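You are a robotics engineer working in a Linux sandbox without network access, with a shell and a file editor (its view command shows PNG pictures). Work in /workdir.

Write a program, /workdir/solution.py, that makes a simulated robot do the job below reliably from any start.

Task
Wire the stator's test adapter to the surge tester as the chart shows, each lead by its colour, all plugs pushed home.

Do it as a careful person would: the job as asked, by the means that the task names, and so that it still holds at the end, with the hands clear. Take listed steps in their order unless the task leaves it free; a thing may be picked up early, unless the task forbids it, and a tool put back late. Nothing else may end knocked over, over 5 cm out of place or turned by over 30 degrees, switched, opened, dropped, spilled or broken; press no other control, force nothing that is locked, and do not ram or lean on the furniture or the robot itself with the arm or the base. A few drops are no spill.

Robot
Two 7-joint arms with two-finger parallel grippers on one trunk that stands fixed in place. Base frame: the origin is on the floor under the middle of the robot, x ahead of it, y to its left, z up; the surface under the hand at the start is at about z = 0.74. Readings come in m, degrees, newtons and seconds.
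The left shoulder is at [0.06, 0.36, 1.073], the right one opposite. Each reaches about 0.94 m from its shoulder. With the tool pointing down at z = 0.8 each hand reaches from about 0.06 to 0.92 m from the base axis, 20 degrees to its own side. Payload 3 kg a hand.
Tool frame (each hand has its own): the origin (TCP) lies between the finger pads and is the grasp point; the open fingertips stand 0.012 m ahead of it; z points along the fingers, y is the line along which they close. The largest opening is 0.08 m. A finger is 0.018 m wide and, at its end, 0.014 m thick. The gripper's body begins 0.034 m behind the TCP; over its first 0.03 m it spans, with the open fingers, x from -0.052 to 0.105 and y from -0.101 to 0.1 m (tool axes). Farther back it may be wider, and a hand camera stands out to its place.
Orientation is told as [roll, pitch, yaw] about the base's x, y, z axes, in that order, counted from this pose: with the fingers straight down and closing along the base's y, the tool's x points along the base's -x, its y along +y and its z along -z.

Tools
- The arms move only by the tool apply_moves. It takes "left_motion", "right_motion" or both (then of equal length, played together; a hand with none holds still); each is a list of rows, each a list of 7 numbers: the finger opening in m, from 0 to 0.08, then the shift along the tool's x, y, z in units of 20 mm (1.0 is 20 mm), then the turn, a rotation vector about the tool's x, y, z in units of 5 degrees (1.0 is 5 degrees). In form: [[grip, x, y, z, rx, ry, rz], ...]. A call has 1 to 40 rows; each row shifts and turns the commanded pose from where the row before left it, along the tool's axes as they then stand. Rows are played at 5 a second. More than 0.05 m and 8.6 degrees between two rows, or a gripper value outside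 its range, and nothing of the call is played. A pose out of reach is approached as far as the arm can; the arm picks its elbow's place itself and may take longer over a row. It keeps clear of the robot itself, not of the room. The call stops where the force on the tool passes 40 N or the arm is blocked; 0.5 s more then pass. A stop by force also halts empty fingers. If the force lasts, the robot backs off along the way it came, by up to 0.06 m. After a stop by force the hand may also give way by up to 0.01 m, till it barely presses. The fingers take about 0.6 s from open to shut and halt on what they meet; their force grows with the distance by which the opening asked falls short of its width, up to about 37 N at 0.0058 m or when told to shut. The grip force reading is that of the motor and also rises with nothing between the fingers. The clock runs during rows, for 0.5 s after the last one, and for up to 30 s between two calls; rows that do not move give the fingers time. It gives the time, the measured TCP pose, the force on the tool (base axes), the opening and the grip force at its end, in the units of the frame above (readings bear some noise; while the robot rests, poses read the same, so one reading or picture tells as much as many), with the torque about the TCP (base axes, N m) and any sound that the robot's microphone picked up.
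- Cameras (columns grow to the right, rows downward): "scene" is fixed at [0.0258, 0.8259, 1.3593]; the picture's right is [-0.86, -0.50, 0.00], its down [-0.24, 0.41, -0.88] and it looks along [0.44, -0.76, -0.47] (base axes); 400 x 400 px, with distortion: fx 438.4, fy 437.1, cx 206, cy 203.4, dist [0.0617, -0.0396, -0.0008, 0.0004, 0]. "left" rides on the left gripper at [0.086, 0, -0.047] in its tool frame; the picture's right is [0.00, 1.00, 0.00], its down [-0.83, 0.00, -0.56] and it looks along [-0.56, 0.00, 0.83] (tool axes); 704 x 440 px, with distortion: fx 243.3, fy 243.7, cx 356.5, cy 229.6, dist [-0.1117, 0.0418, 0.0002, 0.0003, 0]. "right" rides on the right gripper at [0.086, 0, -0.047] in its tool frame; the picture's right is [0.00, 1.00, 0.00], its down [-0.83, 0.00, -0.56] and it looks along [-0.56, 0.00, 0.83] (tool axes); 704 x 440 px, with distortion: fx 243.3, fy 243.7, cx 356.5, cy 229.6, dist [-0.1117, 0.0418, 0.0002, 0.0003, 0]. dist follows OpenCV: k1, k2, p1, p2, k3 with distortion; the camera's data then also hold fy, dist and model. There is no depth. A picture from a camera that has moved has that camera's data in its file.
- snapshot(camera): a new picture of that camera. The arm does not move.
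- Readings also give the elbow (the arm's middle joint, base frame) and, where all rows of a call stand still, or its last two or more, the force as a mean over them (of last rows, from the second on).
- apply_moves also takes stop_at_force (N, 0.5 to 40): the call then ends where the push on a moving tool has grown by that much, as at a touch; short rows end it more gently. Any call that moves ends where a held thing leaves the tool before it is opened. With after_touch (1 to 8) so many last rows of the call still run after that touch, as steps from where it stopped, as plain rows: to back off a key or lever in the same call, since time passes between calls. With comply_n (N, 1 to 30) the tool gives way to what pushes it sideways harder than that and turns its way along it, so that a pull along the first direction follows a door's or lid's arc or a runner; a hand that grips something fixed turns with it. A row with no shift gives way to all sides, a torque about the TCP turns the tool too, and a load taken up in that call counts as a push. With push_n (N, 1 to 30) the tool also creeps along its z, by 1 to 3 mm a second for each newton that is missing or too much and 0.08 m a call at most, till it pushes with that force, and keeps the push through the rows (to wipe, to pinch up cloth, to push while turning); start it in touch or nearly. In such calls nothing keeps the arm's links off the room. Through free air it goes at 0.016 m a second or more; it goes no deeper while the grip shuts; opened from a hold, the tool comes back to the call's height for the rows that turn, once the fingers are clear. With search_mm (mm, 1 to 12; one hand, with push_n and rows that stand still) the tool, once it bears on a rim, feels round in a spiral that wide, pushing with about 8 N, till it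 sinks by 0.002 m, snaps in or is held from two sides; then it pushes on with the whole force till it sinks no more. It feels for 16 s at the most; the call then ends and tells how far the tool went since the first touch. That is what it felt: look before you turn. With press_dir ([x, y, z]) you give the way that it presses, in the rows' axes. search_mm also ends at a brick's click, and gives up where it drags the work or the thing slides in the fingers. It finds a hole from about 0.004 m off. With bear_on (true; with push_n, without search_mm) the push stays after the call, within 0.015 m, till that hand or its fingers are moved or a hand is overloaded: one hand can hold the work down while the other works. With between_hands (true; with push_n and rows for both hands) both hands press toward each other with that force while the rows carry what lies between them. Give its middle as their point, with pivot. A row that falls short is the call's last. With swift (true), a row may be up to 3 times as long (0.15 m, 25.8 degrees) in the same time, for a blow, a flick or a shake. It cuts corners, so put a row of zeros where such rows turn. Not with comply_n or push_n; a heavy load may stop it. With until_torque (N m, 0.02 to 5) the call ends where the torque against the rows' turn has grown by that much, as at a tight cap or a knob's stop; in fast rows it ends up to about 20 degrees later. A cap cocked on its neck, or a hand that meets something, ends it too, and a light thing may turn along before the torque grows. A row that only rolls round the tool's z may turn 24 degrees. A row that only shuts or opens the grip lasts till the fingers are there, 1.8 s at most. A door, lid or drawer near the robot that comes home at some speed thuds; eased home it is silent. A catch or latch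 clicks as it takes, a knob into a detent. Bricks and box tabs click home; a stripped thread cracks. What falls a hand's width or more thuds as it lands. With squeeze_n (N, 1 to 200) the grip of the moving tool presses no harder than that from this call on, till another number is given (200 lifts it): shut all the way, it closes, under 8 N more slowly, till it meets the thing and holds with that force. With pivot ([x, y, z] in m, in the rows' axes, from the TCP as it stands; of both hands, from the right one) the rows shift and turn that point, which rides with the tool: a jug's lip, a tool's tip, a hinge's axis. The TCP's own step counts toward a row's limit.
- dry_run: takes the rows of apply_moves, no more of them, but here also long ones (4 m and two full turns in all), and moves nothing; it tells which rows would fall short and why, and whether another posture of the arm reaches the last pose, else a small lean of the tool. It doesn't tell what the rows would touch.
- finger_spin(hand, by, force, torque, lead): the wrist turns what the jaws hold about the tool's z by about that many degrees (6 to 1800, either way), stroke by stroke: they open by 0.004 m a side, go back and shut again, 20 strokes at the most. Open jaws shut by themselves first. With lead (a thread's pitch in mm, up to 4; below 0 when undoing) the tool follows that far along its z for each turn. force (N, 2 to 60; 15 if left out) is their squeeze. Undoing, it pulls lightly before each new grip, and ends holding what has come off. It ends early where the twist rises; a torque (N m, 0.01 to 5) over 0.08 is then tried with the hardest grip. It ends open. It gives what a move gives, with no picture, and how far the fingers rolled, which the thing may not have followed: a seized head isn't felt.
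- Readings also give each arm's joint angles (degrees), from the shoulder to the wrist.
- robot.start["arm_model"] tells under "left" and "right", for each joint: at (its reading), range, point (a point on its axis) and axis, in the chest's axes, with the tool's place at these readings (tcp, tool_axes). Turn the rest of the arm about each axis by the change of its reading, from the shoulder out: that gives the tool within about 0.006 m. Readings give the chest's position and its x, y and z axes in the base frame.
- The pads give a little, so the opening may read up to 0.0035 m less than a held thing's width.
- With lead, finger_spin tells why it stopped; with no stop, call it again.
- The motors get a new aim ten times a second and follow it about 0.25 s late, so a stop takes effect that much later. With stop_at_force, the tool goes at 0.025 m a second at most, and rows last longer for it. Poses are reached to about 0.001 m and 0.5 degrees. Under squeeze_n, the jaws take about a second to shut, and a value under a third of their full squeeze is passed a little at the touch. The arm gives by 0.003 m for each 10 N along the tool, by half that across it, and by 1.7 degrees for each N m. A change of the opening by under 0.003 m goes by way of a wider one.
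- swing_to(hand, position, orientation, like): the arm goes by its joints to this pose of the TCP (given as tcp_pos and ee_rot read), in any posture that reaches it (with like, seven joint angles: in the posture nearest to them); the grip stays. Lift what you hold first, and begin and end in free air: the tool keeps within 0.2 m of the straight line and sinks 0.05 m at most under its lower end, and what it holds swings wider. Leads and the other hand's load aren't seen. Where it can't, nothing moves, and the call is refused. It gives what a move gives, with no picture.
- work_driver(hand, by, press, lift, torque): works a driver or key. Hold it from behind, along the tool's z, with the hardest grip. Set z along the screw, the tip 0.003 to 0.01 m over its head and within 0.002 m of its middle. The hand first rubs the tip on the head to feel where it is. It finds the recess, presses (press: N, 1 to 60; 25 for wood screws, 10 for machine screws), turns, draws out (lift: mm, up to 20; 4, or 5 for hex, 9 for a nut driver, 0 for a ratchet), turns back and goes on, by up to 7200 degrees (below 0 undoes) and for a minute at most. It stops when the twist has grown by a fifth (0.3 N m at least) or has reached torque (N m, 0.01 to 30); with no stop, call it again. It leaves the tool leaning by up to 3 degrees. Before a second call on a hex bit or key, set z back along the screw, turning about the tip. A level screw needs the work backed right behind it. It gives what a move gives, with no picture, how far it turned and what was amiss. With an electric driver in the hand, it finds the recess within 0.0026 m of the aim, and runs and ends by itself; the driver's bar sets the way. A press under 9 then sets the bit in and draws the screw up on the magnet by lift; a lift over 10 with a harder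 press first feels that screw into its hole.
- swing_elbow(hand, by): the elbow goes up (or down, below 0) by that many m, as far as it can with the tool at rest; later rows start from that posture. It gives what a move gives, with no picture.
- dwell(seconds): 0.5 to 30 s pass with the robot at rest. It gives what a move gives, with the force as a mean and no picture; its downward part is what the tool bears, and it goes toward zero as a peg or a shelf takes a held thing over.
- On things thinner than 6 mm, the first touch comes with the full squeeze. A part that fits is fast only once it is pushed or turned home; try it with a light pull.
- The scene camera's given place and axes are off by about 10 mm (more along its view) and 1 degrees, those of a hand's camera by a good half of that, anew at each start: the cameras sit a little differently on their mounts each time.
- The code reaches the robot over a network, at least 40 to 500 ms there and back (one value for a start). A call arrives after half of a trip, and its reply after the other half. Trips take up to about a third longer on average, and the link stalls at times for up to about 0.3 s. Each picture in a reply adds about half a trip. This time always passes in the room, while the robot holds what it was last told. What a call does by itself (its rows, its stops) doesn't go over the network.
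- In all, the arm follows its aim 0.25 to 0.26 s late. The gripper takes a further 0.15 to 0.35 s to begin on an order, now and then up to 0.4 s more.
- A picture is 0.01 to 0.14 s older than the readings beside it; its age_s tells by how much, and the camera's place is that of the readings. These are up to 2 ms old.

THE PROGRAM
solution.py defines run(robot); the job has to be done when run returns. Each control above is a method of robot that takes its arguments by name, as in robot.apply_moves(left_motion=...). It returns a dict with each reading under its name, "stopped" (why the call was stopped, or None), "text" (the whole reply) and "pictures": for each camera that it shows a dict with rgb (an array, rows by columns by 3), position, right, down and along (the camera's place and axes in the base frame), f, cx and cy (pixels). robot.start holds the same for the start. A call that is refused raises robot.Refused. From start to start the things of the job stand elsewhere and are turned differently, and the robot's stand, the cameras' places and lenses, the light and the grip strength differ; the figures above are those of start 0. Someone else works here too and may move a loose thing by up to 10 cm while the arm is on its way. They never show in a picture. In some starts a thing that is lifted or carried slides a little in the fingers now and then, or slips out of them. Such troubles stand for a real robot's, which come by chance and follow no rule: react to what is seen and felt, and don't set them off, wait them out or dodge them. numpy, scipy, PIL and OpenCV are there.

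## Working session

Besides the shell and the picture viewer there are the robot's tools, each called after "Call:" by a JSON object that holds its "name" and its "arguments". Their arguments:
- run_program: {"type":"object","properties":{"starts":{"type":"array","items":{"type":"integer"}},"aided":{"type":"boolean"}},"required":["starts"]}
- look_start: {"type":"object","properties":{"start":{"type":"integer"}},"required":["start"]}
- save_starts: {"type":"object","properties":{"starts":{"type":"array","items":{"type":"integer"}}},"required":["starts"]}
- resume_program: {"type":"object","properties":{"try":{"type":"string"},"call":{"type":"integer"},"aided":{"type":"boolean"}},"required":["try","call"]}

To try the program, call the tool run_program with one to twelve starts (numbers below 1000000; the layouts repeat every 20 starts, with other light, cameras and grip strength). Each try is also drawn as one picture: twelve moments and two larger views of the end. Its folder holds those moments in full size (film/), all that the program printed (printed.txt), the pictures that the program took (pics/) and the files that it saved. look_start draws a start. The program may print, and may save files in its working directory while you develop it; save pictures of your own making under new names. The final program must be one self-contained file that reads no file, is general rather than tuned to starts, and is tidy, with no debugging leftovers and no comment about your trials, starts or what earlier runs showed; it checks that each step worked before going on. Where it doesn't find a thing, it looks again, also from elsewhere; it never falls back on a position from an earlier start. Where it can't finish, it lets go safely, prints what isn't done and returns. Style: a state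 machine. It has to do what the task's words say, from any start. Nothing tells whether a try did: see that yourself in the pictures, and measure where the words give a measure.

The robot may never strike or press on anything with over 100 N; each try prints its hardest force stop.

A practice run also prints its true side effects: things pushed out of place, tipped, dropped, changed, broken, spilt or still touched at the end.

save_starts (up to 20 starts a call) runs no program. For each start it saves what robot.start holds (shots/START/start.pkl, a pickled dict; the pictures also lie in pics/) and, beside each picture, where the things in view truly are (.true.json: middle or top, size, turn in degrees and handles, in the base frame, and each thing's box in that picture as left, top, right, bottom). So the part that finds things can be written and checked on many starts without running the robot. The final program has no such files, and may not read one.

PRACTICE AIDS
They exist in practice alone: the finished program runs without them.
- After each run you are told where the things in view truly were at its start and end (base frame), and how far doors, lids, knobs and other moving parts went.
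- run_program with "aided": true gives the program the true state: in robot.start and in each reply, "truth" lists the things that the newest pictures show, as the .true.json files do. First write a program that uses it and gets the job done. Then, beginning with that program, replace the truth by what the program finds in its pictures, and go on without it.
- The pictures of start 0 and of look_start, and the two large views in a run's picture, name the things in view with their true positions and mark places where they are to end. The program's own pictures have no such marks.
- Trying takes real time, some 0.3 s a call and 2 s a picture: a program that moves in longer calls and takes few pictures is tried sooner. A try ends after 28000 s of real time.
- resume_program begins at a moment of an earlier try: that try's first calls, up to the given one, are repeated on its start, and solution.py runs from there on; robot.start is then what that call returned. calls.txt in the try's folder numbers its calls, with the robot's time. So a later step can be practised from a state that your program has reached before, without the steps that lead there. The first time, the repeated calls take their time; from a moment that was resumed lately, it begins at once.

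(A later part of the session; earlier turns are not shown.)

```bash
cd /workdir && cat src/d_arm.py src/e_plan.py src/z_dbg.py
```

```text
# ---------------------------------------------------------------- the arms

class Chain:
    """Kinematics of one arm, for many postures (rows of joint angles in radians) at once."""

    def __init__(self, start, hand):
        model = start["arm_model"][hand]
        chest, axes = np.array(start["chest position"]), np.array(start["chest axes"])
        self.rest, self.limits = np.radians(model["at"]), np.radians(model["range"])
        self.points = chest + np.array(model["point"]) @ axes
        self.axes = unit(np.array(model["axis"]) @ axes)
        self.tool = Pose(chest + np.array(model["tcp"]) @ axes, (np.array(model["tool_axes"]) @ axes).T)
        self.skews = [np.cross(np.eye(3), axis) for axis in self.axes]
        self.shoulder = self.points[0]

    def forward(self, q):
        """Tool positions, tool axes, joint positions and joint axes."""
        R, t, points, axes = np.tile(np.eye(3), (len(q), 1, 1)), np.zeros((len(q), 3)), [], []
        for i, skew in enumerate(self.skews):
            points.append(R @ self.points[i] + t)
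            axes.append(R @ self.axes[i])
            angle = (q[:, i] - self.rest[i])[:, None, None]
            R = R @ (np.eye(3) + np.sin(angle) * skew + (1 - np.cos(angle)) * (skew @ skew))
            t = points[-1] - R @ self.points[i]
        return R @ self.tool.p + t, R @ self.tool.R, np.stack(points, 1), np.stack(axes, 1)

    def solve(self, q, pose, steps):
        """The postures moved toward the pose with the least joint motion, and their last errors."""
        for _ in range(steps):
            p, R, points, axes = self.forward(q)
            error = np.hstack([pose.p - p, Rotation.from_matrix(pose.R @ R.transpose(0, 2, 1)).as_rotvec()])
            jacobian = np.concatenate([np.cross(axes, p[:, None] - points), axes], axis=2)
            gram = jacobian.transpose(0, 2, 1) @ jacobian + 1e-5 * np.eye(6)
            change = (jacobian @ np.linalg.solve(gram, error[..., None]))[..., 0]
            q = q + change * np.minimum(1, 0.4 / np.maximum(abs(change).max(axis=1, keepdims=True), 1e-9))
        return q, abs(error).max(axis=1)

    def margin(self, q):
        """Degrees to the nearest joint limit or to a stretched elbow."""
        limit = np.degrees(np.minimum(q - self.limits[:, 0], self.limits[:, 1] - q).min(axis=1))
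        return np.minimum(limit, np.degrees(q[:, 3]) - 27)

    def postures(self, pose):
        """Different postures with the elbow up that reach the pose."""
        low, high = np.radians([[-100, 0, -80, 60, -120, 0, -190], [100, 70, 80, 160, 120, 70, 100]])
        q, error = self.solve(np.random.default_rng(0).uniform(low, high, (160, 7)), pose, 30)
        middle = self.limits.mean(axis=1)
        q = (q - middle + np.pi) % (2 * np.pi) - np.pi + middle
        q = q[(error < 1e-3) & (self.margin(q) > 3) & (abs(q[:, 2]) < np.radians(115))
              & (self.forward(q)[2][:, 3, 2] > self.shoulder[2])]
        return q[np.unique(np.round(q / 0.2), axis=0, return_index=True)[1]]

    def link_room(self, q, scene):
        """How far the forearm and the wrist keep from everything."""
        points = self.forward(q)[2]
        elbow, wrist = points[:, 3], points[:, 4]
        return scene.clearance(np.stack([elbow, (elbow + wrist) / 2, wrist], axis=1)).min(axis=1) - 0.09

    def ease(self, q, poses, scene):
        """How easily each posture follows the poses, from 0 (not at all) to about 40."""
        margin, effort = np.minimum(self.margin(q) + 3, 25), np.zeros(len(q))
        for pose in between(poses, 0.02, 5):
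            moved, error = self.solve(q, pose, 3)
            effort = np.maximum(effort, np.degrees(abs(moved - q).max(axis=1)))
            fails = (error > 2e-3) | (effort > 20) | (self.link_room(moved, scene) < 0)
            margin = np.where(fails, 0, np.minimum(margin, self.margin(moved)))
            q = moved
            if not (margin > 3).any():
                break
        return np.where(margin > 3, margin + 20 - effort, 0)

    def rate(self, poses, scene):
        """The postures at the first pose from which the others can be followed, and their ease."""
        q = self.postures(poses[0])
        ease = self.ease(q, poses, scene) if len(q) else np.zeros(0)
        return q[ease > 0], ease[ease > 0]


class Arm:
    """One arm: keeps track of its commanded pose and turns poses into rows."""

    def __init__(self, robot, hand):
        self.robot, self.hand, self.reply = robot, hand, robot.start
        self.side = 1 if hand == "left" else -1
        self.chain = Chain(robot.start, hand)
        self.opening = float(np.clip(self.gap(), 0, 0.08))
        self.aim = self.pose()
        self.mount = np.zeros(6)

    def pose(self):
        return Pose(np.array(self.reply[f"{self.hand}_tcp_pos"]), axes_of(self.reply[f"{self.hand}_ee_rot"]))

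    def joints(self):
        return np.radians([self.reply[f"{self.hand}_joint angles"]])

    def force(self):
        return np.array(self.reply[f"{self.hand}_ft_force"])

    def gap(self):
        return self.reply[f"{self.hand}_finger_gap"]

    def look(self):
        return View(self.robot.snapshot(camera=self.hand)["pictures"][self.hand], self.mount)

    def play(self, rows, **options):
        self.reply = self.robot.apply_moves(**{f"{self.hand}_motion": rows}, **options)
        return self.reply["stopped"]

    def still(self, count):
        return [[self.opening] + [0.0] * 6] * count

    def jaws(self, opening):
        self.opening = float(opening)
        self.play(self.still(3))

    def rows(self, poses):
        out = []
        for a, b in zip([self.aim, *poses], poses):
            shift, spin = a.R.T @ (b.p - a.p), Rotation.from_matrix(a.R.T @ b.R).as_rotvec(degrees=True)
            out.append([self.opening, *(shift / 0.02).tolist(), *(spin / 5).tolist()])
        return out

    def move(self, *poses, stride=0.03, turn=7.0, **options):
        """Goes through the poses in straight lines; tells whether it arrived."""
        rows = self.rows(between([self.aim, *poses], stride, turn)) + self.still(1)
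        stopped = any(self.play(rows[i:i + 40], **options) for i in range(0, len(rows), 40))
        return self.arrive(poses[-1], stopped)

    def arrive(self, pose, stopped):
        now = self.pose()
        there = (not stopped and np.linalg.norm(now.p - pose.p) < 0.005 + 0.0004 * np.linalg.norm(self.force())
                 and Rotation.from_matrix(now.R @ pose.R.T).magnitude() < np.radians(2.5))
        self.aim = pose if there else now
        return there

    def swing(self, pose, posture):
        rpy = Rotation.from_matrix(pose.R @ DOWN).as_euler("xyz", degrees=True)
        try:
            self.reply = self.robot.swing_to(hand=self.hand, position=pose.p.tolist(), orientation=rpy.tolist(),
                                             like=np.degrees(posture).tolist())
        except self.robot.Refused:
            return False
        return self.arrive(pose, self.reply["stopped"])

    def swing_is_clear(self, posture, scene):
        q = self.joints() + np.linspace(0, 1, 24)[:, None] * (posture - self.joints())
        p, R = self.chain.forward(q)[:2]
        along = unit(p[-1] - p[0] + 1e-9)
        nearest = p[0] + np.clip((p - p[0]) @ along, 0, np.linalg.norm(p[-1] - p[0]))[:, None] * along
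        poses = [Pose(*pair) for pair in zip(p, R)]
        return (np.linalg.norm(p - nearest, axis=1).max() < 0.17
                and p[:, 2].min() > max(min(p[0, 2], p[-1, 2]) - 0.04, scene.bench + 0.09)
                and self.chain.link_room(q, scene).min() > 0.01 and scene.room(poses) > 0.03)

    def line_is_clear(self, poses, scene):
        least = min(0.03, scene.room([self.aim, poses[-1]]) - 0.003)
        return scene.room(between([self.aim, *poses], 0.02, 7)) > least

    def travel(self, way, scene):
        """Takes the empty hand to the way's first pose, in a posture from which the rest can be followed."""
        above = Pose(at_height(way[0].p, max(way[0].p[2] + 0.03, scene.bench + 0.24)), way[0].R)
        entries = [(entry, *self.chain.rate(entry + way[1:], scene)) for entry in ([above, way[0]], [way[0]])]
        best = max(ease.max(initial=0) for _, _, ease in entries)
        if best == 0 or scene.room(way[:1]) < 0.005:
            return False
        for attempt in range(3):
            enough = (0.6, 0.4, 0)[attempt] * best
            for entry, _, _ in entries[::-1]:
                if (self.chain.ease(self.joints(), [self.aim, *entry, *way[1:]], scene)[0] > enough
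                        and self.line_is_clear(entry, scene) and self.move(*entry)):
                    return True
            for entry, postures, ease in entries:
                cost = 0.08 * np.degrees(abs(postures - self.joints()).max(axis=1)) - ease
                for i in np.argsort(cost)[:8]:
                    if (ease[i] > enough and self.swing_is_clear(postures[i], scene)
                            and self.swing(entry[0], postures[i])):
                        return len(entry) == 1 or self.move(entry[1])
            self.straighten(scene, 0.3 + 0.1 * attempt)
        return False

    def straighten(self, scene, height):
        """Takes the hand up and into an easy, upright posture at a height over the bench."""
        up = shifted(self.aim, UP * np.clip(scene.bench + 0.22 - self.aim.p[2], 0, 0.2))
        if self.line_is_clear([up], scene):
            self.move(up)
        yaw = np.clip(yaw_of(self.aim.p - self.chain.shoulder), -30, 30)
        hub = aimed(at_height(self.chain.shoulder + 0.42 * heading(yaw), scene.bench + height), yaw, 0)
        postures = self.chain.postures(hub)
        cost = abs(postures[:, [2, 4]]).sum(axis=1) + 0.3 * abs(postures - self.joints()).max(axis=1)
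        return any(self.swing_is_clear(q, scene) and self.swing(hub, q) for q in postures[np.argsort(cost)])


# ---------------------------------------------------------------- planning

GRIP_BACK = 0.028           # from the root of the pin back to the TCP
TIP_LIFT = 0.0015           # of the fingertips over the bench
CARRY_HEIGHT = 0.105        # of the TCP over the bench
STAND_OFF = 0.024           # of the plug's body from the panel before it goes in
PICK_OPENING = 0.023
TILTS = {"tester": (28,), "adapter": (20, 10, 28)}      # the hand fits before the tall tester only well tilted

End = namedtuple("End", "colour kind")                  # one end of a lead and the instrument it goes to
Pick = namedtuple("Pick", "arm end plug tilt spot")     # spot: where to lay it down instead of plugging it in
Sweep = namedtuple("Sweep", "arm end way")


def tip_drop(tilt):
    """How far the lowest edge of the fingertips is under the TCP."""
    return 0.012 * np.cos(np.radians(tilt)) + 0.009 * np.sin(np.radians(tilt))


def holding(root, yaw, tilt):
    """Hand pose that holds a level plug with the root of its pin at this place."""
    return aimed(root - GRIP_BACK * heading(yaw) + UP * (tip_drop(tilt) + TIP_LIFT - PLUG_HALF), yaw, tilt)


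def raised(pose, scene):
    return Pose(at_height(pose.p, scene.bench + CARRY_HEIGHT), pose.R)


def withdrawn(pose):
    """The pose reached by drawing the hand back along its fingers."""
    return shifted(pose, -0.07 * pose.R[:, 2])


def carry_way(start, goal, scene):
    """Poses that lift a plug, turn it clear of the instruments and lower it at the goal; None if there is no room."""
    lifted, over = raised(start, scene), raised(goal, scene)
    inward = scene.panels["tester"].inward
    middle = (lifted.p + over.p) / 2
    for back in (0, 0.025, 0.05, 0.08, 0.12):
        way = [lifted, Pose(middle - back * inward, goal.R), over, goal]
        if scene.room(between(way[:3], 0.015, 6)) > min(0.015, scene.room([lifted, over]) - 0.003):
            return way
    return None


def sweep_ways(plug, cables, scene):
    """Ways for the shut fingers to hook a lead near its plug and draw it away from the instruments, best first."""
    panel = scene.panels["tester"]
    own = cables[plug.colour][(cables[plug.colour] - plug.p) @ heading(plug.yaw) < 0]
    others = np.vstack([cells for colour, cells in cables.items() if colour != plug.colour])
    reach = np.linalg.norm((own - plug.p)[:, :2], axis=1)

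    def low(point, tilt):
        return aimed(at_height(point, scene.bench + tip_drop(tilt) + TIP_LIFT), panel.yaw, tilt)

    for distance in SWEEP_DISTANCES:
        near = own[abs(reach - distance) < 0.014]
        if len(near) < 10:
            continue
        hook = np.median(near, axis=0)
        hook += panel.inward * np.percentile((near - hook) @ panel.inward, 85)
        starts = (low(hook + behind * panel.inward, tilt)
                  for behind, tilt in ((0.009, 30), (0.006, 30), (0.005, 34), (0.003, 34), (0.015, 30), (0.022, 30)))
        for start in starts:
            if (count_within(others, start.p, panel.yaw, -0.004, 0.006, 0.016) == 0
                    and scene.room([start, raised(start, scene)]) > 0.003):
                length = max(SWEEP_CLEAR - (panel.centre - start.p) @ panel.inward, 0.07)
                stop = low(start.p - length * panel.inward, 15)
                yield [raised(start, scene), start, stop, raised(stop, scene)]
                break


SWEEP_DISTANCES = (0.08, 0.065, *np.arange(0.095, 0.45, 0.015))
SWEEP_CLEAR = 0.17


def easiest(arms, way, scene):
    """The arm that best follows a way and its ease, 0 if none can; reaching across counts against an arm."""
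    rated = [(arm.chain.rate(way, scene)[1].max(initial=0)
              / (1 + 3 * max(max(-arm.side * pose.p[1] for pose in way) - 0.1, 0)), arm) for arm in arms]
    ease, arm = max(rated, key=lambda pair: pair[0])
    return arm, ease


np.set_printoptions(suppress=True, precision=4, linewidth=250)  #D
def show(a, tag=''):  #D
    l = a.reply; h = a.hand  #D
    print('   ', tag, h[0], l['clock'], l[h + '_tcp_pos'], l[h + '_ee_rot'], 'F', l[h + '_ft_force'], 'gap', l[h + '_finger_gap'], (l['stopped'] or '').replace('the force on the tool changed by as much as was asked', 'FORCE').split('; the commanded')[0][:150], [x[:200] for x in l['text'].split('\n') if not x.startswith(('left', 'right', 'chest', 'clock', 'stopped'))] or '')  #D
```

```bash
cd /workdir && cat src/b_view.py src/c_plug.py
```

```text
# ---------------------------------------------------------------- pictures

class View:
    """A picture with the pose of its camera, corrected by the error of its mount (shift, turn)."""

    def __init__(self, picture, mount):
        self.picture = picture
        self.rgb = np.ascontiguousarray(picture["rgb"])
        self.grey = self.rgb.astype(np.float32).mean(axis=2)
        self.size = np.array(self.grey.shape[::-1])
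        self.focal = np.array([picture["f"], picture.get("fy", picture["f"])])
        self.centre = np.array([picture["cx"], picture["cy"]])
        self.dist = np.array(picture.get("dist", np.zeros(5)), float)
        self.set_mount(mount)

    def set_mount(self, mount):
        axes = np.column_stack([self.picture[name] for name in ("right", "down", "along")])
        self.position = np.array(self.picture["position"]) + axes @ mount[:3]
        self.axes = axes @ Rotation.from_rotvec(mount[3:]).as_matrix()

    def distort(self, flat):
        k1, k2, p1, p2, k3 = self.dist
        x, y = flat[..., 0], flat[..., 1]
        r2 = x * x + y * y
        radial = 1 + r2 * (k1 + r2 * (k2 + r2 * k3))
        return np.stack([x * radial + 2 * p1 * x * y + p2 * (r2 + 2 * x * x),
                         y * radial + 2 * p2 * x * y + p1 * (r2 + 2 * y * y)], axis=-1)

    def project(self, points):
        local = (np.asarray(points) - self.position) @ self.axes
        flat = np.clip(local[..., :2] / np.maximum(local[..., 2:], 1e-4), -4, 4)
        return self.distort(flat) * self.focal + self.centre

    def rays(self, pixels):
        seen = (np.asarray(pixels, float) - self.centre) / self.focal
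        flat = seen.copy()
        for _ in range(25):
            flat += 0.7 * (seen - self.distort(flat))
        return unit(np.concatenate([flat, np.ones_like(flat[..., :1])], axis=-1) @ self.axes.T)

    def shows(self, point, border):
        pixel = self.project(point)
        return bool((pixel >= border).all() and (pixel < self.size - border).all())

    def scale(self, point):
        """Pixels per metre at a point."""
        return self.focal[0] / np.linalg.norm(point - self.position)

    def sample(self, image, points):
        """The image's values at a grid of points in the room."""
        pixels = self.project(points).astype(np.float32)
        return cv2.remap(image, pixels[..., 0], pixels[..., 1], cv2.INTER_CUBIC)

    @cached_property
    def tints(self):
        """For each lead colour, how much of each pixel has it (0 to 1), whatever the colour cast."""
        rgb = self.rgb.astype(np.float32) + 4
        plain = rgb[(rgb.min(axis=2) > 0.65 * rgb.max(axis=2)) & (self.grey > 0.5 * np.median(self.grey))]
        rgb /= np.median(plain / plain.mean(axis=1, keepdims=True), axis=0)
        hue, saturation, _ = cv2.split(cv2.cvtColor(rgb, cv2.COLOR_RGB2HSV))
        return {colour: np.clip(2.5 - abs(wrapped(hue - middle)) / 10, 0, 1)
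                * np.clip((saturation - faint) / (full - faint), 0, 1)
                for colour, (middle, faint, full) in LEAD_COLOURS.items()}


# ---------------------------------------------------------------- sockets

def dark_dots(view):
    """The pixels that stand out most as darker than everything close around them."""
    log = np.log(view.grey + 15)
    best = np.zeros_like(log)
    for radius in (2.0, 3.0, 4.5, 7.0):
        smooth = cv2.GaussianBlur(log, (0, 0), radius / 4)
        ring = [cv2.warpAffine(smooth, np.float32([[1, 0, radius * np.cos(a)], [0, 1, 0.8 * radius * np.sin(a)]]),
                               log.shape[::-1], borderMode=cv2.BORDER_REPLICATE) for a in np.arange(8) * np.pi / 4]
        best = np.maximum(best, np.min(ring, axis=0) - smooth)
    rows, columns = np.nonzero((best > 0.04) & (best == cv2.dilate(best, np.ones((5, 5)))))
    return np.column_stack([columns, rows])[np.argsort(-best[rows, columns])[:400]].astype(float)


def match_socket(view, panel, point):
    """Pixel and likeness of the socket that lies within 3 mm of a point of the panel."""
    step, size, reach = 0.00025, 38, 12
    span = step * np.arange(-size - reach, size + reach + 1)
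    patch = view.sample(view.grey, grid(point, panel.right, -UP, span, span))
    r = np.hypot(*np.meshgrid(span[reach:-reach], span[reach:-reach]))
    rim = 0.5 * (abs(r - 0.0074) < 0.0003) if panel.kind == "tester" else 0.8 * (r > 0.0075)
    model = cv2.GaussianBlur((1 - 0.9 * (r < 0.0025) - rim).astype(np.float32), (0, 0), 0.7 / view.scale(point) / step)
    score = cv2.matchTemplate(patch, model, cv2.TM_CCOEFF_NORMED)
    row, column = np.unravel_index(np.argmax(score), score.shape)
    if not (0 < row < 2 * reach and 0 < column < 2 * reach):
        return view.project(point), 0.0

    def peak(a, b, c):
        return 0.5 * (a - c) / min(a - 2 * b + c, -1e-9)

    across = column - reach + peak(*score[row, column - 1:column + 2])
    down = row - reach + peak(*score[row - 1:row + 2, column])
    return view.project(point + step * (across * panel.right - down * UP)), float(score[row, column])


def label_patch(view, panel, socket):
    """The label above a socket, as dark print on a light ground."""
    points = grid(socket, panel.right, -UP, np.arange(-0.019, 0.019, 0.0005), np.arange(-0.03, -0.009, 0.0005))
    return view.sample(view.grey, points) * (1 if panel.kind == "tester" else -1)


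def is_labelled(view, panel):
    """Whether print stands above each socket, as it does not above the holes of a pegboard."""
    tones = [np.percentile(abs(label_patch(view, panel, socket)[7:37, 22:55]), [12, 88]) for socket in panel.sockets]
    return all(dark < 0.8 * light for dark, light in tones)


def find_panels(view):
    """The best row of five sockets for each instrument that the picture shows."""
    dots = dark_dots(view)
    dots = dots[view.rays(dots)[:, 2] < -0.1]
    rays = view.rays(dots)
    level = rays / -rays[:, 2:]
    span = level[None] - level[:, None]
    drop = 4 * SOCKET_PITCH / np.maximum(np.linalg.norm(span, axis=2), 1e-6)
    plausible = ((abs(view.position[2] - drop - SOCKET_HEIGHT - USUAL_BENCH) < 0.05)
                 & (-span[..., 1] > 1.5 * abs(span[..., 0])))
    panels, best = {}, dict.fromkeys(INSTRUMENTS, 0.7)
    for i, j in zip(*np.nonzero(plausible)):
        middle, yaw = view.position + drop[i, j] * (level[i] + level[j]) / 2, yaw_of(span[i, j]) + 90
        for kind in INSTRUMENTS:
            panel = Panel(kind, middle, yaw)
            misses = np.linalg.norm(view.project(panel.sockets)[:, None] - dots, axis=2).min(axis=1)
            if misses.max() > 1.5 + 0.002 * view.scale(middle) or not is_labelled(view, panel):
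                break
            likeness = np.mean([match_socket(view, panel, socket)[1] for socket in panel.sockets])
            if likeness > best[kind]:
                panels[kind], best[kind] = panel, likeness
    return panels


Sighting = namedtuple("Sighting", "hand view panel indices pixels")


def sight_sockets(hand, view, scene):
    """Where the picture plainly shows sockets of the known panels."""
    out = []
    for kind, panel in find_panels(view).items():
        if np.linalg.norm(panel.centre - scene.panels[kind].centre) < 0.04:
            matches = {index: match_socket(view, panel, socket) for index, socket in enumerate(panel.sockets)
                       if unit(socket - view.position) @ panel.inward > 0.45 and view.shows(socket, 25)}
            indices = [index for index, (_, likeness) in matches.items() if likeness > 0.85]
            if indices:
                out.append(Sighting(hand, view, panel, indices, np.array([matches[index][0] for index in indices])))
    return out


def adjust(sightings, panels):
    """Mount errors of both cameras and poses of both panels that agree with all sightings, and the doubt left."""
    def unpack(x):
        return ({"left": x[:6], "right": x[6:12]},
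                {kind: Panel(kind, [*x[12 + 3 * i:14 + 3 * i], x[18]], x[14 + 3 * i]) for i, kind in enumerate(INSTRUMENTS)})

    def misses(x):
        mounts, placed = unpack(x)
        out = [0.1 * x[:12] / np.tile([0.004, 0.004, 0.008, 0.008, 0.008, 0.008], 2)]
        for seen in sightings:
            seen.view.set_mount(mounts[seen.hand])
            out.append((seen.view.project(placed[seen.panel.kind].sockets[seen.indices]) - seen.pixels).ravel())
        return np.concatenate(out)

    first = [*np.zeros(12), *itertools.chain(*([*panels[kind].centre[:2], panels[kind].yaw] for kind in INSTRUMENTS)),
             panels["tester"].centre[2]]
    fit = least_squares(misses, first, loss="soft_l1", f_scale=0.4, x_scale="jac")
    noise = max(np.sqrt(np.mean(misses(fit.x)[12:] ** 2)), 0.1)
    doubt = noise * np.sqrt(np.diag(np.linalg.inv(fit.jac.T @ fit.jac + 1e-6 * np.eye(len(first)))))
    return *unpack(fit.x), doubt[[0, 1, 2, 6, 7, 8, 12, 13, 15, 16, 18]].max()


# ---------------------------------------------------------------- the chart

def stripes(view, colour):
    """Pixels of the left and right end of each straight, roughly level stripe of a colour."""
    _, labels, stats, _ = cv2.connectedComponentsWithStats((view.tints[colour] > 0.2).astype(np.uint8))
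    out = []
    for label in np.nonzero(stats[1:, cv2.CC_STAT_AREA] > 60)[0] + 1:
        pixels = np.argwhere(labels == label)[:, ::-1].astype(float)
        middle = pixels.mean(axis=0)
        axes = np.linalg.svd(pixels - middle, full_matrices=False)[2]
        along, across = ((pixels - middle) @ axes.T).T
        if 7 < np.ptp(along) / (3.5 * across.std() + 1e-6) < 45 and abs(axes[0, 0]) > 0.7:
            ends = middle + np.outer([along.min(), along.max()], axes[0])
            out.append(ends[np.argsort(-ends[:, 0])])               # hand cameras see the room upside down
    return out


def find_chart(view, bench):
    """The chart, known by its four coloured bars, or None."""
    for bars in itertools.product(*(stripes(view, colour) for colour in LEAD_COLOURS)):
        order = np.argsort([-bar[:, 1].mean() for bar in bars])
        ends = np.array(bars)[order]
        rays = view.rays(ends[-1])
        left, right = view.position + rays * (bench + 0.042 - view.position[2]) / rays[:, 2:]
        fit = least_squares(lambda x: (view.project(Chart(at_height(x, bench), x[2]).bars) - ends).ravel(),
                            [*(left + right)[:2] / 2, yaw_of(right - left) + 90], x_scale=[0.01, 0.01, 2], max_nfev=20)
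        if abs(fit.fun).max() < 5:
            return Chart(at_height(fit.x, bench), fit.x[2], [list(LEAD_COLOURS)[i] for i in order])
    return None


def glyph(patch):
    """The dark print in a patch, cut to its bounds and scaled, so that two labels can be compared."""
    ink, paper = np.percentile(patch, [4, 75])
    dark = np.clip((paper - patch) / max(paper - ink, 1e-6), 0, 1).astype(np.float32)
    _, labels, stats, _ = cv2.connectedComponentsWithStats((dark > 0.5).astype(np.uint8))
    tall = np.nonzero(stats[1:, cv2.CC_STAT_HEIGHT] > 0.4 * len(patch))[0] + 1
    if len(tall) == 0:
        return np.zeros(24 * 24)
    x, y, width, height = cv2.boundingRect(np.isin(labels, tall).astype(np.uint8))
    cut = cv2.resize(dark[y:y + height, x:x + width], (24, 24), interpolation=cv2.INTER_AREA)
    cut = cv2.GaussianBlur(cut, (0, 0), 1.2).ravel()
    return unit(cut - cut.mean() + 1e-9)


def read_wiring(view, chart, sightings):
    """{(colour, instrument): index of its socket} for each name on the chart that plainly matches a label."""
    wiring, across, down = {}, np.arange(-0.029, 0.029, 0.0008), np.arange(-0.022, 0.022, 0.0008)
    for kind, column in (("tester", -0.102), ("adapter", 0.102)):
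        labels = [(index, glyph(label_patch(seen.view, seen.panel, seen.panel.sockets[index])))
                  for seen in sightings if seen.panel.kind == kind for index in seen.indices]
        for colour, row in zip(chart.colours, chart.rows):
            name = glyph(view.sample(view.grey, grid(row + column * chart.right, chart.right, -chart.slope, across, down)))
            likeness = np.zeros(5)
            for index, label in labels:
                likeness[index] = max(likeness[index], label @ name)
            second, best = np.sort(likeness)[-2:]
            if best > 0.8 and best > second + 0.1:
                wiring[colour, kind] = int(np.argmax(likeness))
    return wiring


# ---------------------------------------------------------------- plugs and leads

Plug = namedtuple("Plug", "colour p yaw doubt")     # p is the root of the pin, which points along the yaw
CELL = 0.002
MAP = grid(np.zeros(3), heading(90), heading(0), np.arange(-0.9, 0.8, CELL), np.arange(0.14, 0.9, CELL))


def plug_parts():
    """Corners of a plug's body, of its sleeve and of a stub of its cable."""
    def ring(x, radius):
        angles = np.arange(8) * np.pi / 4
        return np.column_stack([np.full(8, x), radius * np.cos(angles), radius * np.sin(angles)])

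    signs = np.array(list(itertools.product((-1, 1), repeat=3)))
    body = np.vstack([signs * ([PLUG_BODY / 2, PLUG_HALF, PLUG_HALF] - 0.002 * (1 - axis)) for axis in np.eye(3)])
    return [body - [PLUG_BODY / 2, 0, 0], np.vstack([ring(-PLUG_BODY, 0.0052), ring(-0.042, 0.0026)]),
            np.vstack([ring(-0.042, 0.002), ring(-0.05, 0.002)])]


PLUG_PARTS = plug_parts()


def pointing(position, yaw, pitch=0.0):
    return Pose(position, Rotation.from_euler("yz", [-pitch, yaw], degrees=True).as_matrix())


def outline_distance(view, pose, pixels, parts=PLUG_PARTS):
    """Distance of the pixels from the outline of a plug, below 0 inside it."""
    out = []
    for part in parts:
        corners = view.project(pose.p + part @ pose.R.T)
        corners = corners[cv2.convexHull(corners.astype(np.float32), returnPoints=False)[:, 0]]
        normals = unit((np.roll(corners, -1, axis=0) - corners) @ [[0, -1], [1, 0]] + 1e-12)
        out.append((pixels @ normals.T - (corners * normals).sum(axis=1)).max(axis=1))
    return np.min(out, axis=0)


def window(view, colour, pose):
    """The pixels on and around a plug that no other colour covers, and their tints."""
    margin = 0.005 * view.scale(pose.p) + 2
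    corners = view.project(pose.p + np.vstack(PLUG_PARTS) @ pose.R.T)
    low = np.clip(corners.min(axis=0) - margin, 0, view.size).astype(int)
    high = np.clip(corners.max(axis=0) + margin, 0, view.size).astype(int)
    pixels = np.mgrid[low[0]:high[0], low[1]:high[1]].reshape(2, -1).T
    pixels = pixels[outline_distance(view, pose, pixels, PLUG_PARTS[:2]) < margin]
    pixels = pixels[sum(tint[pixels[:, 1], pixels[:, 0]] for name, tint in view.tints.items() if name != colour) < 0.3]
    return pixels, view.tints[colour][pixels[:, 1], pixels[:, 0]]


def fit_plug(views, colour, place, spread):
    """The numbers x for which a plug at place(x) best explains the pictures, and the share left unexplained."""
    x, misfit = np.zeros(len(spread)), 1.0
    for blur in (3.5, 2.2):
        seen = [(view, *window(view, colour, place(x))) for view in views]
        area = sum(tint.sum() for _, _, tint in seen)
        if area < 20:
            return x, 1.0

        def misses(x):
            pose = place(x)
            return np.concatenate([0.5 - 0.5 * np.tanh(2 * (outline_distance(view, pose, pixels) + 0.25) / blur) - tint
                                   for view, pixels, tint in seen] + [0.3 * x / spread])

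        x = x + least_squares(lambda step: misses(x + step), np.zeros(len(x)), x_scale=0.3 * spread, loss="soft_l1",
                              f_scale=0.3, ftol=2e-3, max_nfev=15).x
        misfit = float((misses(x)[:-len(x)] ** 2).sum() / area)
    return x, misfit


def fit_lying_plug(view, colour, middle, yaw):
    """The plug that lies flat near this middle of its body and this yaw."""
    def place(x):
        return pointing(middle + [x[0], x[1], 0] + PLUG_BODY / 2 * heading(yaw + x[2]), yaw + x[2])

    x, misfit = fit_plug([view], colour, place, np.array([0.01, 0.01, 20]))
    return Plug(colour, place(x).p, wrapped(yaw + x[2]), misfit)


def lead_maps(view, scene):
    """For each colour, its tint on those cells of the bench that the picture shows from above."""
    points = MAP + UP * (scene.bench + 0.005)
    rays = unit(points - view.position)
    shown = (rays[..., 2] < -0.45) & (rays @ view.axes[:, 2] > 0.4)
    maps = {}
    for colour, tint in view.tints.items():
        maps[colour] = np.clip(view.sample(tint, points), 0, 1) * shown
        some = maps[colour] > 0.1
        maps[colour][some] *= ~np.any([block.hides(view.position, points[some]) for block in scene.blocks], axis=0)
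    return maps


def find_plugs(view, colour, tint, bench):
    """The plugs of one colour that lie on the bench: thick places of the lead that have a plug's outline."""
    thick = cv2.GaussianBlur(tint, (0, 0), 0.005 / CELL)
    peaks = np.argwhere((thick > 0.55) & (thick == cv2.dilate(thick, np.ones((17, 17)))))
    plugs = []
    for peak in sorted(map(tuple, peaks), key=lambda peak: -thick[peak])[:5]:
        cells = MAP[thick > 0.75 * thick[peak]]
        cells = cells[np.linalg.norm(cells - MAP[peak], axis=1) < 0.024]
        middle = at_height(cells.mean(axis=0), bench + PLUG_HALF)
        yaw = yaw_of(np.linalg.svd(cells - cells.mean(axis=0), full_matrices=False)[2][0])
        fits = [fit_lying_plug(view, colour, middle, yaw + turn) for turn in (0, 180)]
        if min(fit.doubt for fit in fits) > 0.06:
            fits += [fit_lying_plug(view, colour, middle, yaw + turn) for turn in (90, 270)]
        plug = min(fits, key=lambda fit: fit.doubt)
        if plug.doubt < 0.12 and view.shows(plug.p, 6) and view.shows(plug.p - 0.045 * heading(plug.yaw), 6):
            plugs.append(plug)
    return plugs


def standing_out(views, colour, panel, index):
    """How far a plug of this colour stands out of a socket from being home, or None if there is none."""
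    fits = []
    for out in (0.0, 0.008):
        def place(x):
            root = panel.sockets[index] - (out + x[0]) * panel.inward + x[1] * panel.right + x[2] * UP
            return Pose(root, Rotation.from_euler("xz", [x[3], panel.yaw], degrees=True).as_matrix())

        x, misfit = fit_plug(views, colour, place, np.array([0.01, 0.0001, 0.0001, 30]))
        fits.append((misfit, out + x[0]))
        print('      fit', colour, panel.kind, round(misfit, 3), out + x[0], x[1:])  #D
    misfit, out = min(fits)
    return out if misfit < 0.2 and out < PLUG_PIN + 0.002 else None


def distinct(plugs):
    """The surest sighting of each plug, two of a colour at most."""
    kept = []
    for plug in sorted(plugs, key=lambda plug: plug.doubt):
        same = [other for other in kept if other.colour == plug.colour]
        if len(same) < 2 and all(np.linalg.norm(other.p - plug.p) > 0.04 for other in same):
            kept.append(plug)
    return kept


def count_within(points, origin, yaw, back, front, half_width):
    """How many of the points lie over a rectangle of the bench that runs along the yaw."""
    along, across = (points - origin) @ heading(yaw), (points - origin) @ heading(yaw + 90)
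    return int(((along > back) & (along < front) & (abs(across) < half_width)).sum())
```

```bash
cd /workdir && cat dev/log.sh && dev/log.sh 011_start31 210 | head -150
```

```text
#!/bin/bash
grep -v '^$' /workdir/runs/$1/printed.txt | grep -v "^CAL\|^WIRING\|^{'" | cut -c1-${2:-210}
SURVEY 1 73.9 y(0.517 -0.351 -95 0.01) r(0.560 0.196 80 0.01) g(0.381 -0.430 -92 0.01) r(0.455 -0.420 -106 0.02) b(0.421 -0.418 -78 0.02) g(0.442 0.304 89 0.02) y(0.385 0.247 108 0.02) b(0.316 0.203 100 0.02)
    rt:0.73/0/0 ra:0.73/0/2 ya:0.76/0/0 yt:0.79/0/1 bt:0.89/0/1 ba:0.89/0/3 ga:1.27/0/3 gt:1.29/0/1
SWEEP right red tester [0.559  0.118  0.7559] [0.4145 0.1178 0.755 ]
    down r 88.4 [0.5591, 0.1176, 0.7556] [-0.3, -29.6, 0.3] F [-0.2, -1.0, -0.2] gap 0.0002  
    swept r 95.1 [0.414, 0.117, 0.7546] [0.0, -15.2, 0.3] F [0.2, 0.5, 0.6] gap 0.0002  
SURVEY 2 105.5 y(0.519 -0.351 -90 0.01) g(0.381 -0.430 -92 0.01) g(0.445 0.304 69 0.02) r(0.456 -0.417 -105 0.02) b(0.421 -0.418 -78 0.02) y(0.384 0.256 88 0.02) r(0.415 0.200 88 0.02) b(0.315 0.203 100 0.02)
    ya:0.79/0/0 ra:0.79/0/1 yt:0.82/1/1 bt:0.89/0/1 ba:0.89/0/3 rt:0.92/35/1 ga:1.30/0/3 gt:1.32/0/1
SWEEP right yellow adapter [ 0.527  -0.272   0.7559] [ 0.4152 -0.2722  0.755 ]
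    down r 119.5 [0.5276, -0.2724, 0.7557] [0.0, -30.2, 0.1] F [-0.7, -0.2, -0.3] gap 0.0002  
    swept r 125.0 [0.4162, -0.2716, 0.7549] [-0.1, -15.1, 0.2] F [0.8, -0.4, -0.2] gap 0.0002  
SURVEY 3 134.6 r(0.448 -0.417 -58 0.01) y(0.423 -0.357 -90 0.02) g(0.381 -0.431 -94 0.02) b(0.421 -0.418 -75 0.02) g(0.445 0.304 68 0.02) r(0.416 0.201 97 0.02) y(0.383 0.257 89 0.02) b(0.316 0.203 100 0.02)
    yt:0.86/0/1 bt:0.89/0/1 rt:1.03/51/1 ra:1.07/99/3 ya:1.07/78/3 ba:1.13/72/3 ga:1.32/1/3 gt:1.33/0/1
PICK left yellow tester 28
    close y(0.384 0.258 89 0.01)
    shut l 149.6 [0.3844, 0.2302, 0.7558] [0.0, -28.3, 88.6] F [-0.1, -0.9, 0.3] gap 0.0123  
    carried l 158.0 [0.5335, 0.0662, 0.7978] [0.0, -28.1, 0.5] F [0.8, 0.2, -0.5] gap 0.0123  
    pushed short -2.1 l 164.4 [0.5577, 0.0645, 0.7992] [0.1, -28.1, 0.0] F [-0.7, 0.7, 0.9] gap 0.0123 stopped in row 22 (left hand): FORCE ['heard: snap']
SURVEY 4 171.4 g(0.381 -0.431 -94 0.01) y(0.424 -0.357 -90 0.01) r(0.448 -0.418 -59 0.02) r(0.416 0.201 97 0.02) g(0.445 0.303 68 0.02) b(0.422 -0.418 -75 0.02) b(0.315 0.203 100 0.02)
    ya:0.89/90/3 bt:0.89/0/1 rt:1.02/49/1 ra:1.07/98/3 ba:1.14/69/3 ga:1.32/1/3 gt:1.34/0/1
PICK right yellow adapter 20
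    close y(0.424 -0.357 -90 0.02)
    touched r 188.9 [0.4227, -0.3298, 0.7582] [-0.2, -20.0, -90.2] F [-1.0, 0.2, 1.3] gap 0.0232 stopped in row 12 (right hand): FORCE 
    shut r 191.5 [0.4229, -0.3288, 0.7597] [-0.1, -20.0, -90.2] F [-0.4, -0.8, 0.0] gap 0.0122  
    carried r 199.4 [0.5332, -0.2209, 0.8027] [0.2, -20.0, 0.0] F [-0.1, 0.9, -0.4] gap 0.0122  
    pushed short -1.5 r 205.8 [0.5572, -0.2198, 0.8031] [0.1, -19.5, 0.0] F [-0.5, -0.9, -0.9] gap 0.0122 stopped in row 22 (right hand): FORCE ['heard: snap']
SURVEY 5 217.5 g(0.381 -0.431 -93 0.01) r(0.416 0.201 97 0.02) g(0.445 0.303 68 0.02) b(0.316 0.202 99 0.03) b(0.421 -0.418 -76 0.03) r(0.441 -0.422 -65 0.04)
    bt:0.91/0/1 rt:1.06/58/1 ra:1.07/109/3 ba:1.15/61/3 ga:1.32/0/3 gt:1.34/0/1
PICK right blue tester 28
    close b(0.316 0.202 99 0.01)
    touched r 233.4 [0.3215, 0.1755, 0.7553] [-0.6, -27.8, 99.6] F [-1.0, -0.4, -0.1] gap 0.0228 stopped in row 13 (right hand): FORCE 
    shut r 236.1 [0.3213, 0.1755, 0.756] [-0.6, -27.8, 99.6] F [-0.7, -1.0, 0.5] gap 0.0122  
    carried r 245.0 [0.5324, 0.0203, 0.8004] [0.0, -27.9, -0.1] F [0.5, -0.6, -0.3] gap 0.0121  
    pushed short -0.3 r 251.4 [0.5572, 0.0201, 0.7994] [0.1, -28.0, -0.1] F [-1.8, -1.2, 2.9] gap 0.0121 stopped in row 22 (right hand): FORCE ['heard: snap']
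SURVEY 6 264.6 g(0.381 -0.431 -93 0.01) r(0.416 0.201 97 0.02) g(0.445 0.303 69 0.02) r(0.441 -0.421 -66 0.02) b(0.420 -0.423 -78 0.02)
    ba:0.91/87/3 rt:1.04/55/1 ra:1.07/103/3 ga:1.32/1/3 gt:1.34/0/1
PICK right blue adapter 20
    close b(0.421 -0.423 -79 0.01)
    touched r 278.2 [0.4169, -0.3949, 0.7658] [0.0, -20.0, -78.8] F [0.9, -0.5, 0.3] gap 0.023 stopped in row 7 (right hand): FORCE 
TROUBLE something lies under the fingers
SURVEY 7 288.9 g(0.381 -0.431 -93 0.01) r(0.416 0.201 97 0.02) g(0.445 0.303 68 0.02) b(0.420 -0.422 -78 0.02) r(0.441 -0.422 -68 0.02)
    rt:1.05/56/1 ba:1.06/82/3 ra:1.07/98/3 ga:1.32/0/3 gt:1.34/0/1
PICK left red tester 28
    close r(0.416 0.201 98 0.01)
TROUBLE no way down to the plug
SURVEY 8 306.6 g(0.381 -0.431 -93 0.01) r(0.416 0.201 97 0.02) g(0.445 0.303 69 0.02) b(0.420 -0.422 -78 0.02) r(0.440 -0.422 -68 0.03)
    ba:1.06/75/3 ra:1.07/100/3 rt:1.19/53/1 ga:1.32/0/3 gt:1.34/0/1
PICK right blue adapter 20
    close b(0.421 -0.423 -79 0.01)
    touched r 323.2 [0.4147, -0.3958, 0.7655] [0.1, -20.0, -78.5] F [0.1, 0.0, -0.1] gap 0.0229 stopped in row 6 (right hand): FORCE 
TROUBLE something lies under the fingers
SURVEY 9 334.0 g(0.381 -0.431 -93 0.02) r(0.417 0.201 97 0.02) g(0.445 0.303 69 0.02) r(0.440 -0.423 -69 0.02) b(0.420 -0.422 -78 0.02)
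    ra:1.07/99/3 rt:1.18/51/1 ba:1.21/76/3 ga:1.32/0/3 gt:1.34/0/1
PICK right red adapter 20
    close r(0.441 -0.423 -70 0.02)
    touched r 347.2 [0.4309, -0.3971, 0.7675] [-0.1, -20.0, -69.3] F [0.0, -0.1, 0.1] gap 0.023 stopped in row 6 (right hand): FORCE 
TROUBLE something lies under the fingers
SURVEY 10 357.7 g(0.381 -0.431 -92 0.02) r(0.416 0.201 97 0.02) g(0.445 0.303 68 0.02) b(0.420 -0.422 -78 0.02) r(0.440 -0.423 -69 0.03)
    rt:1.21/58/1 ba:1.21/74/3 ra:1.22/99/3 ga:1.32/0/3 gt:1.34/0/1
PICK left red tester 28
    close r(0.417 0.201 98 0.01)
    shut l 373.3 [0.4199, 0.1741, 0.7583] [0.3, -27.8, 97.4] F [-1.6, 0.3, 2.9] gap 0.0119  
    carried l 381.2 [0.5326, 0.11, 0.8034] [-0.1, -28.2, 0.6] F [0.5, 0.6, -0.2] gap 0.0119  
    pushed short -1.0 l 387.6 [0.5574, 0.1098, 0.8012] [-0.1, -27.8, 0.3] F [-0.5, 0.4, -0.4] gap 0.0118 stopped in row 22 (left hand): FORCE ['heard: snap']
SURVEY 11 394.9 g(0.381 -0.431 -92 0.01) r(0.433 -0.408 -84 0.02) g(0.444 0.302 65 0.02) b(0.420 -0.422 -78 0.02)
    ra:1.03/54/3 ba:1.21/109/3 ga:1.31/0/3 gt:1.33/0/1
PICK right red adapter 20
    close r(0.433 -0.408 -85 0.02)
    touched r 412.4 [0.431, -0.3787, 0.7616] [0.2, -20.0, -85.2] F [0.8, 0.3, 0.0] gap 0.0229 stopped in row 10 (right hand): FORCE 
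TROUBLE something lies under the fingers
SURVEY 12 423.3 g(0.381 -0.431 -92 0.01) r(0.433 -0.408 -84 0.02) b(0.421 -0.423 -78 0.02) g(0.444 0.302 65 0.02)
    ra:1.17/51/3 ba:1.21/109/3 ga:1.31/0/3 gt:1.34/0/1
PICK right red adapter 20
    close r(0.433 -0.408 -85 0.02)
    touched r 437.6 [0.4313, -0.3807, 0.7622] [-0.3, -20.2, -84.5] F [0.0, 0.0, 0.8] gap 0.0228 stopped in row 10 (right hand): FORCE 
TROUBLE something lies under the fingers
SURVEY 13 448.5 g(0.381 -0.431 -92 0.01) r(0.433 -0.408 -84 0.02) g(0.444 0.302 65 0.02) b(0.421 -0.423 -77 0.02)
    ba:1.21/106/3 ra:1.32/51/3 ga:1.32/1/3 gt:1.34/0/1
PICK right blue adapter 20
    close b(0.421 -0.423 -77 0.01)
    touched r 461.8 [0.4144, -0.3953, 0.7673] [0.2, -20.1, -76.9] F [-1.0, -0.2, 0.2] gap 0.023 stopped in row 5 (right hand): FORCE 
TROUBLE something lies under the fingers
SURVEY 14 472.5 g(0.381 -0.431 -92 0.01) r(0.433 -0.408 -84 0.02) g(0.444 0.303 65 0.02) b(0.421 -0.423 -77 0.02)
    ra:1.31/49/3 ga:1.31/0/3 gt:1.34/0/1 ba:1.36/105/3
PICK right red adapter 20
    close r(0.434 -0.408 -85 0.02)
    touched r 487.2 [0.4313, -0.3805, 0.7622] [0.1, -19.9, -85.4] F [0.4, 0.1, 0.1] gap 0.023 stopped in row 10 (right hand): FORCE 
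TROUBLE something lies under the fingers
SURVEY 15 498.1 g(0.381 -0.431 -92 0.01) r(0.433 -0.408 -84 0.02) g(0.444 0.303 65 0.02) b(0.421 -0.423 -77 0.02)
    ga:1.31/0/3 gt:1.34/0/1 ba:1.36/107/3 ra:1.47/52/3
PICK right green adapter 20
    close g(0.381 -0.431 -93 0.01)
    shut r 514.6 [0.3825, -0.4033, 0.7557] [0.2, -19.9, -92.6] F [0.1, -0.3, 0.3] gap 0.0123  
    carried r 522.7 [0.5325, -0.3549, 0.7984] [0.2, -19.8, 0.2] F [0.8, -0.7, -0.2] gap 0.0123  
    pushed short -0.5 r 529.1 [0.5574, -0.3549, 0.7989] [0.0, -19.5, 0.3] F [-1.1, -0.2, -1.0] gap 0.0123 stopped in row 22 (right hand): FORCE ['heard: snap']
SURVEY 16 540.6 g(0.433 0.268 79 0.02) b(0.420 -0.425 -87 0.03) r(0.434 -0.408 -83 0.04)
    gt:1.13/0/1 ba:1.36/102/3 ra:1.49/56/3
PICK left green tester 28
    close g(0.433 0.269 79 0.01)
    touched l 554.3 [0.4247, 0.2417, 0.7552] [0.1, -27.9, 79.4] F [-1.2, -0.1, -0.3] gap 0.0229 stopped in row 13 (left hand): FORCE 
    shut l 557.1 [0.4247, 0.2417, 0.7561] [0.1, -27.9, 79.3] F [0.2, 0.5, -0.5] gap 0.0124  
    carried l 564.2 [0.5321, 0.1554, 0.7989] [-0.2, -28.0, 0.3] F [-0.1, 0.9, 0.5] gap 0.0123  
    pushed short -0.4 l 570.5 [0.5571, 0.155, 0.7988] [0.0, -27.5, 0.1] F [-1.8, 0.6, 1.2] gap 0.0123 stopped in row 22 (left hand): FORCE ['heard: snap']
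SURVEY 17 577.7 b(0.419 -0.421 -88 0.03) r(0.434 -0.408 -83 0.04)
    ba:1.36/108/3 ra:1.50/59/3
PICK right blue adapter 20
    close b(0.420 -0.422 -88 0.02)
    touched r 594.4 [0.4212, -0.3941, 0.7674] [0.5, -19.9, -88.5] F [0.2, -0.6, 0.3] gap 0.0227 stopped in row 5 (right hand): FORCE 
TROUBLE something lies under the fingers
SURVEY 18 605.5 b(0.419 -0.421 -88 0.03) r(0.434 -0.408 -83 0.05)
    ra:1.50/59/3 ba:1.51/110/3
PICK right red adapter 20
    close r(0.434 -0.408 -85 0.02)
    touched r 619.5 [0.4304, -0.3804, 0.7624] [-0.4, -20.1, -84.3] F [0.0, 0.9, 1.5] gap 0.0234 stopped in row 9 (right hand): FORCE 
TROUBLE something lies under the fingers
SURVEY 19 630.4 b(0.419 -0.421 -88 0.03) r(0.434 -0.408 -83 0.05)
    ba:1.51/103/3 ra:1.64/58/3
PICK right blue adapter 20
    close b(0.420 -0.422 -88 0.02)
    touched r 643.7 [0.4197, -0.3933, 0.7674] [0.2, -20.0, -88.6] F [0.1, 0.5, 0.3] gap 0.0233 stopped in row 5 (right hand): FORCE 
TROUBLE something lies under the fingers
SURVEY 20 654.8 b(0.419 -0.421 -88 0.03) r(0.434 -0.408 -83 0.05)
    ra:1.65/59/3 ba:1.66/103/3
PICK right red adapter 20
    close r(0.433 -0.408 -85 0.02)
    touched r 668.7 [0.4312, -0.3798, 0.7625] [0.2, -19.9, -84.7] F [-0.4, 0.7, 1.0] gap 0.0232 stopped in row 10 (right hand): FORCE 
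TROUBLE something lies under the fingers
SURVEY 21 681.3 b(0.419 -0.422 -88 0.04) r(0.434 -0.408 -83 0.05)
    ba:1.66/112/3 ra:1.80/64/3
PICK right blue adapter 20
    close b(0.420 -0.422 -88 0.02)
    touched r 694.7 [0.4184, -0.3938, 0.7676] [0.2, -20.0, -88.4] F [-0.1, -0.5, 0.5] gap 0.023 stopped in row 6 (right hand): FORCE 
TROUBLE something lies under the fingers
SURVEY 22 705.7 b(0.420 -0.421 -88 0.03) r(0.434 -0.408 -83 0.05)
    ra:1.80/59/3 ba:1.81/103/3
PICK right red adapter 20
    close r(0.434 -0.408 -85 0.02)
    touched r 719.8 [0.4315, -0.3799, 0.7621] [-0.2, -20.0, -84.5] F [-0.9, 0.4, 1.1] gap 0.023 stopped in row 10 (right hand): FORCE 
TROUBLE something lies under the fingers
open [End(colour='red', kind='adapter'), End(colour='blue', kind='adapter')]
```

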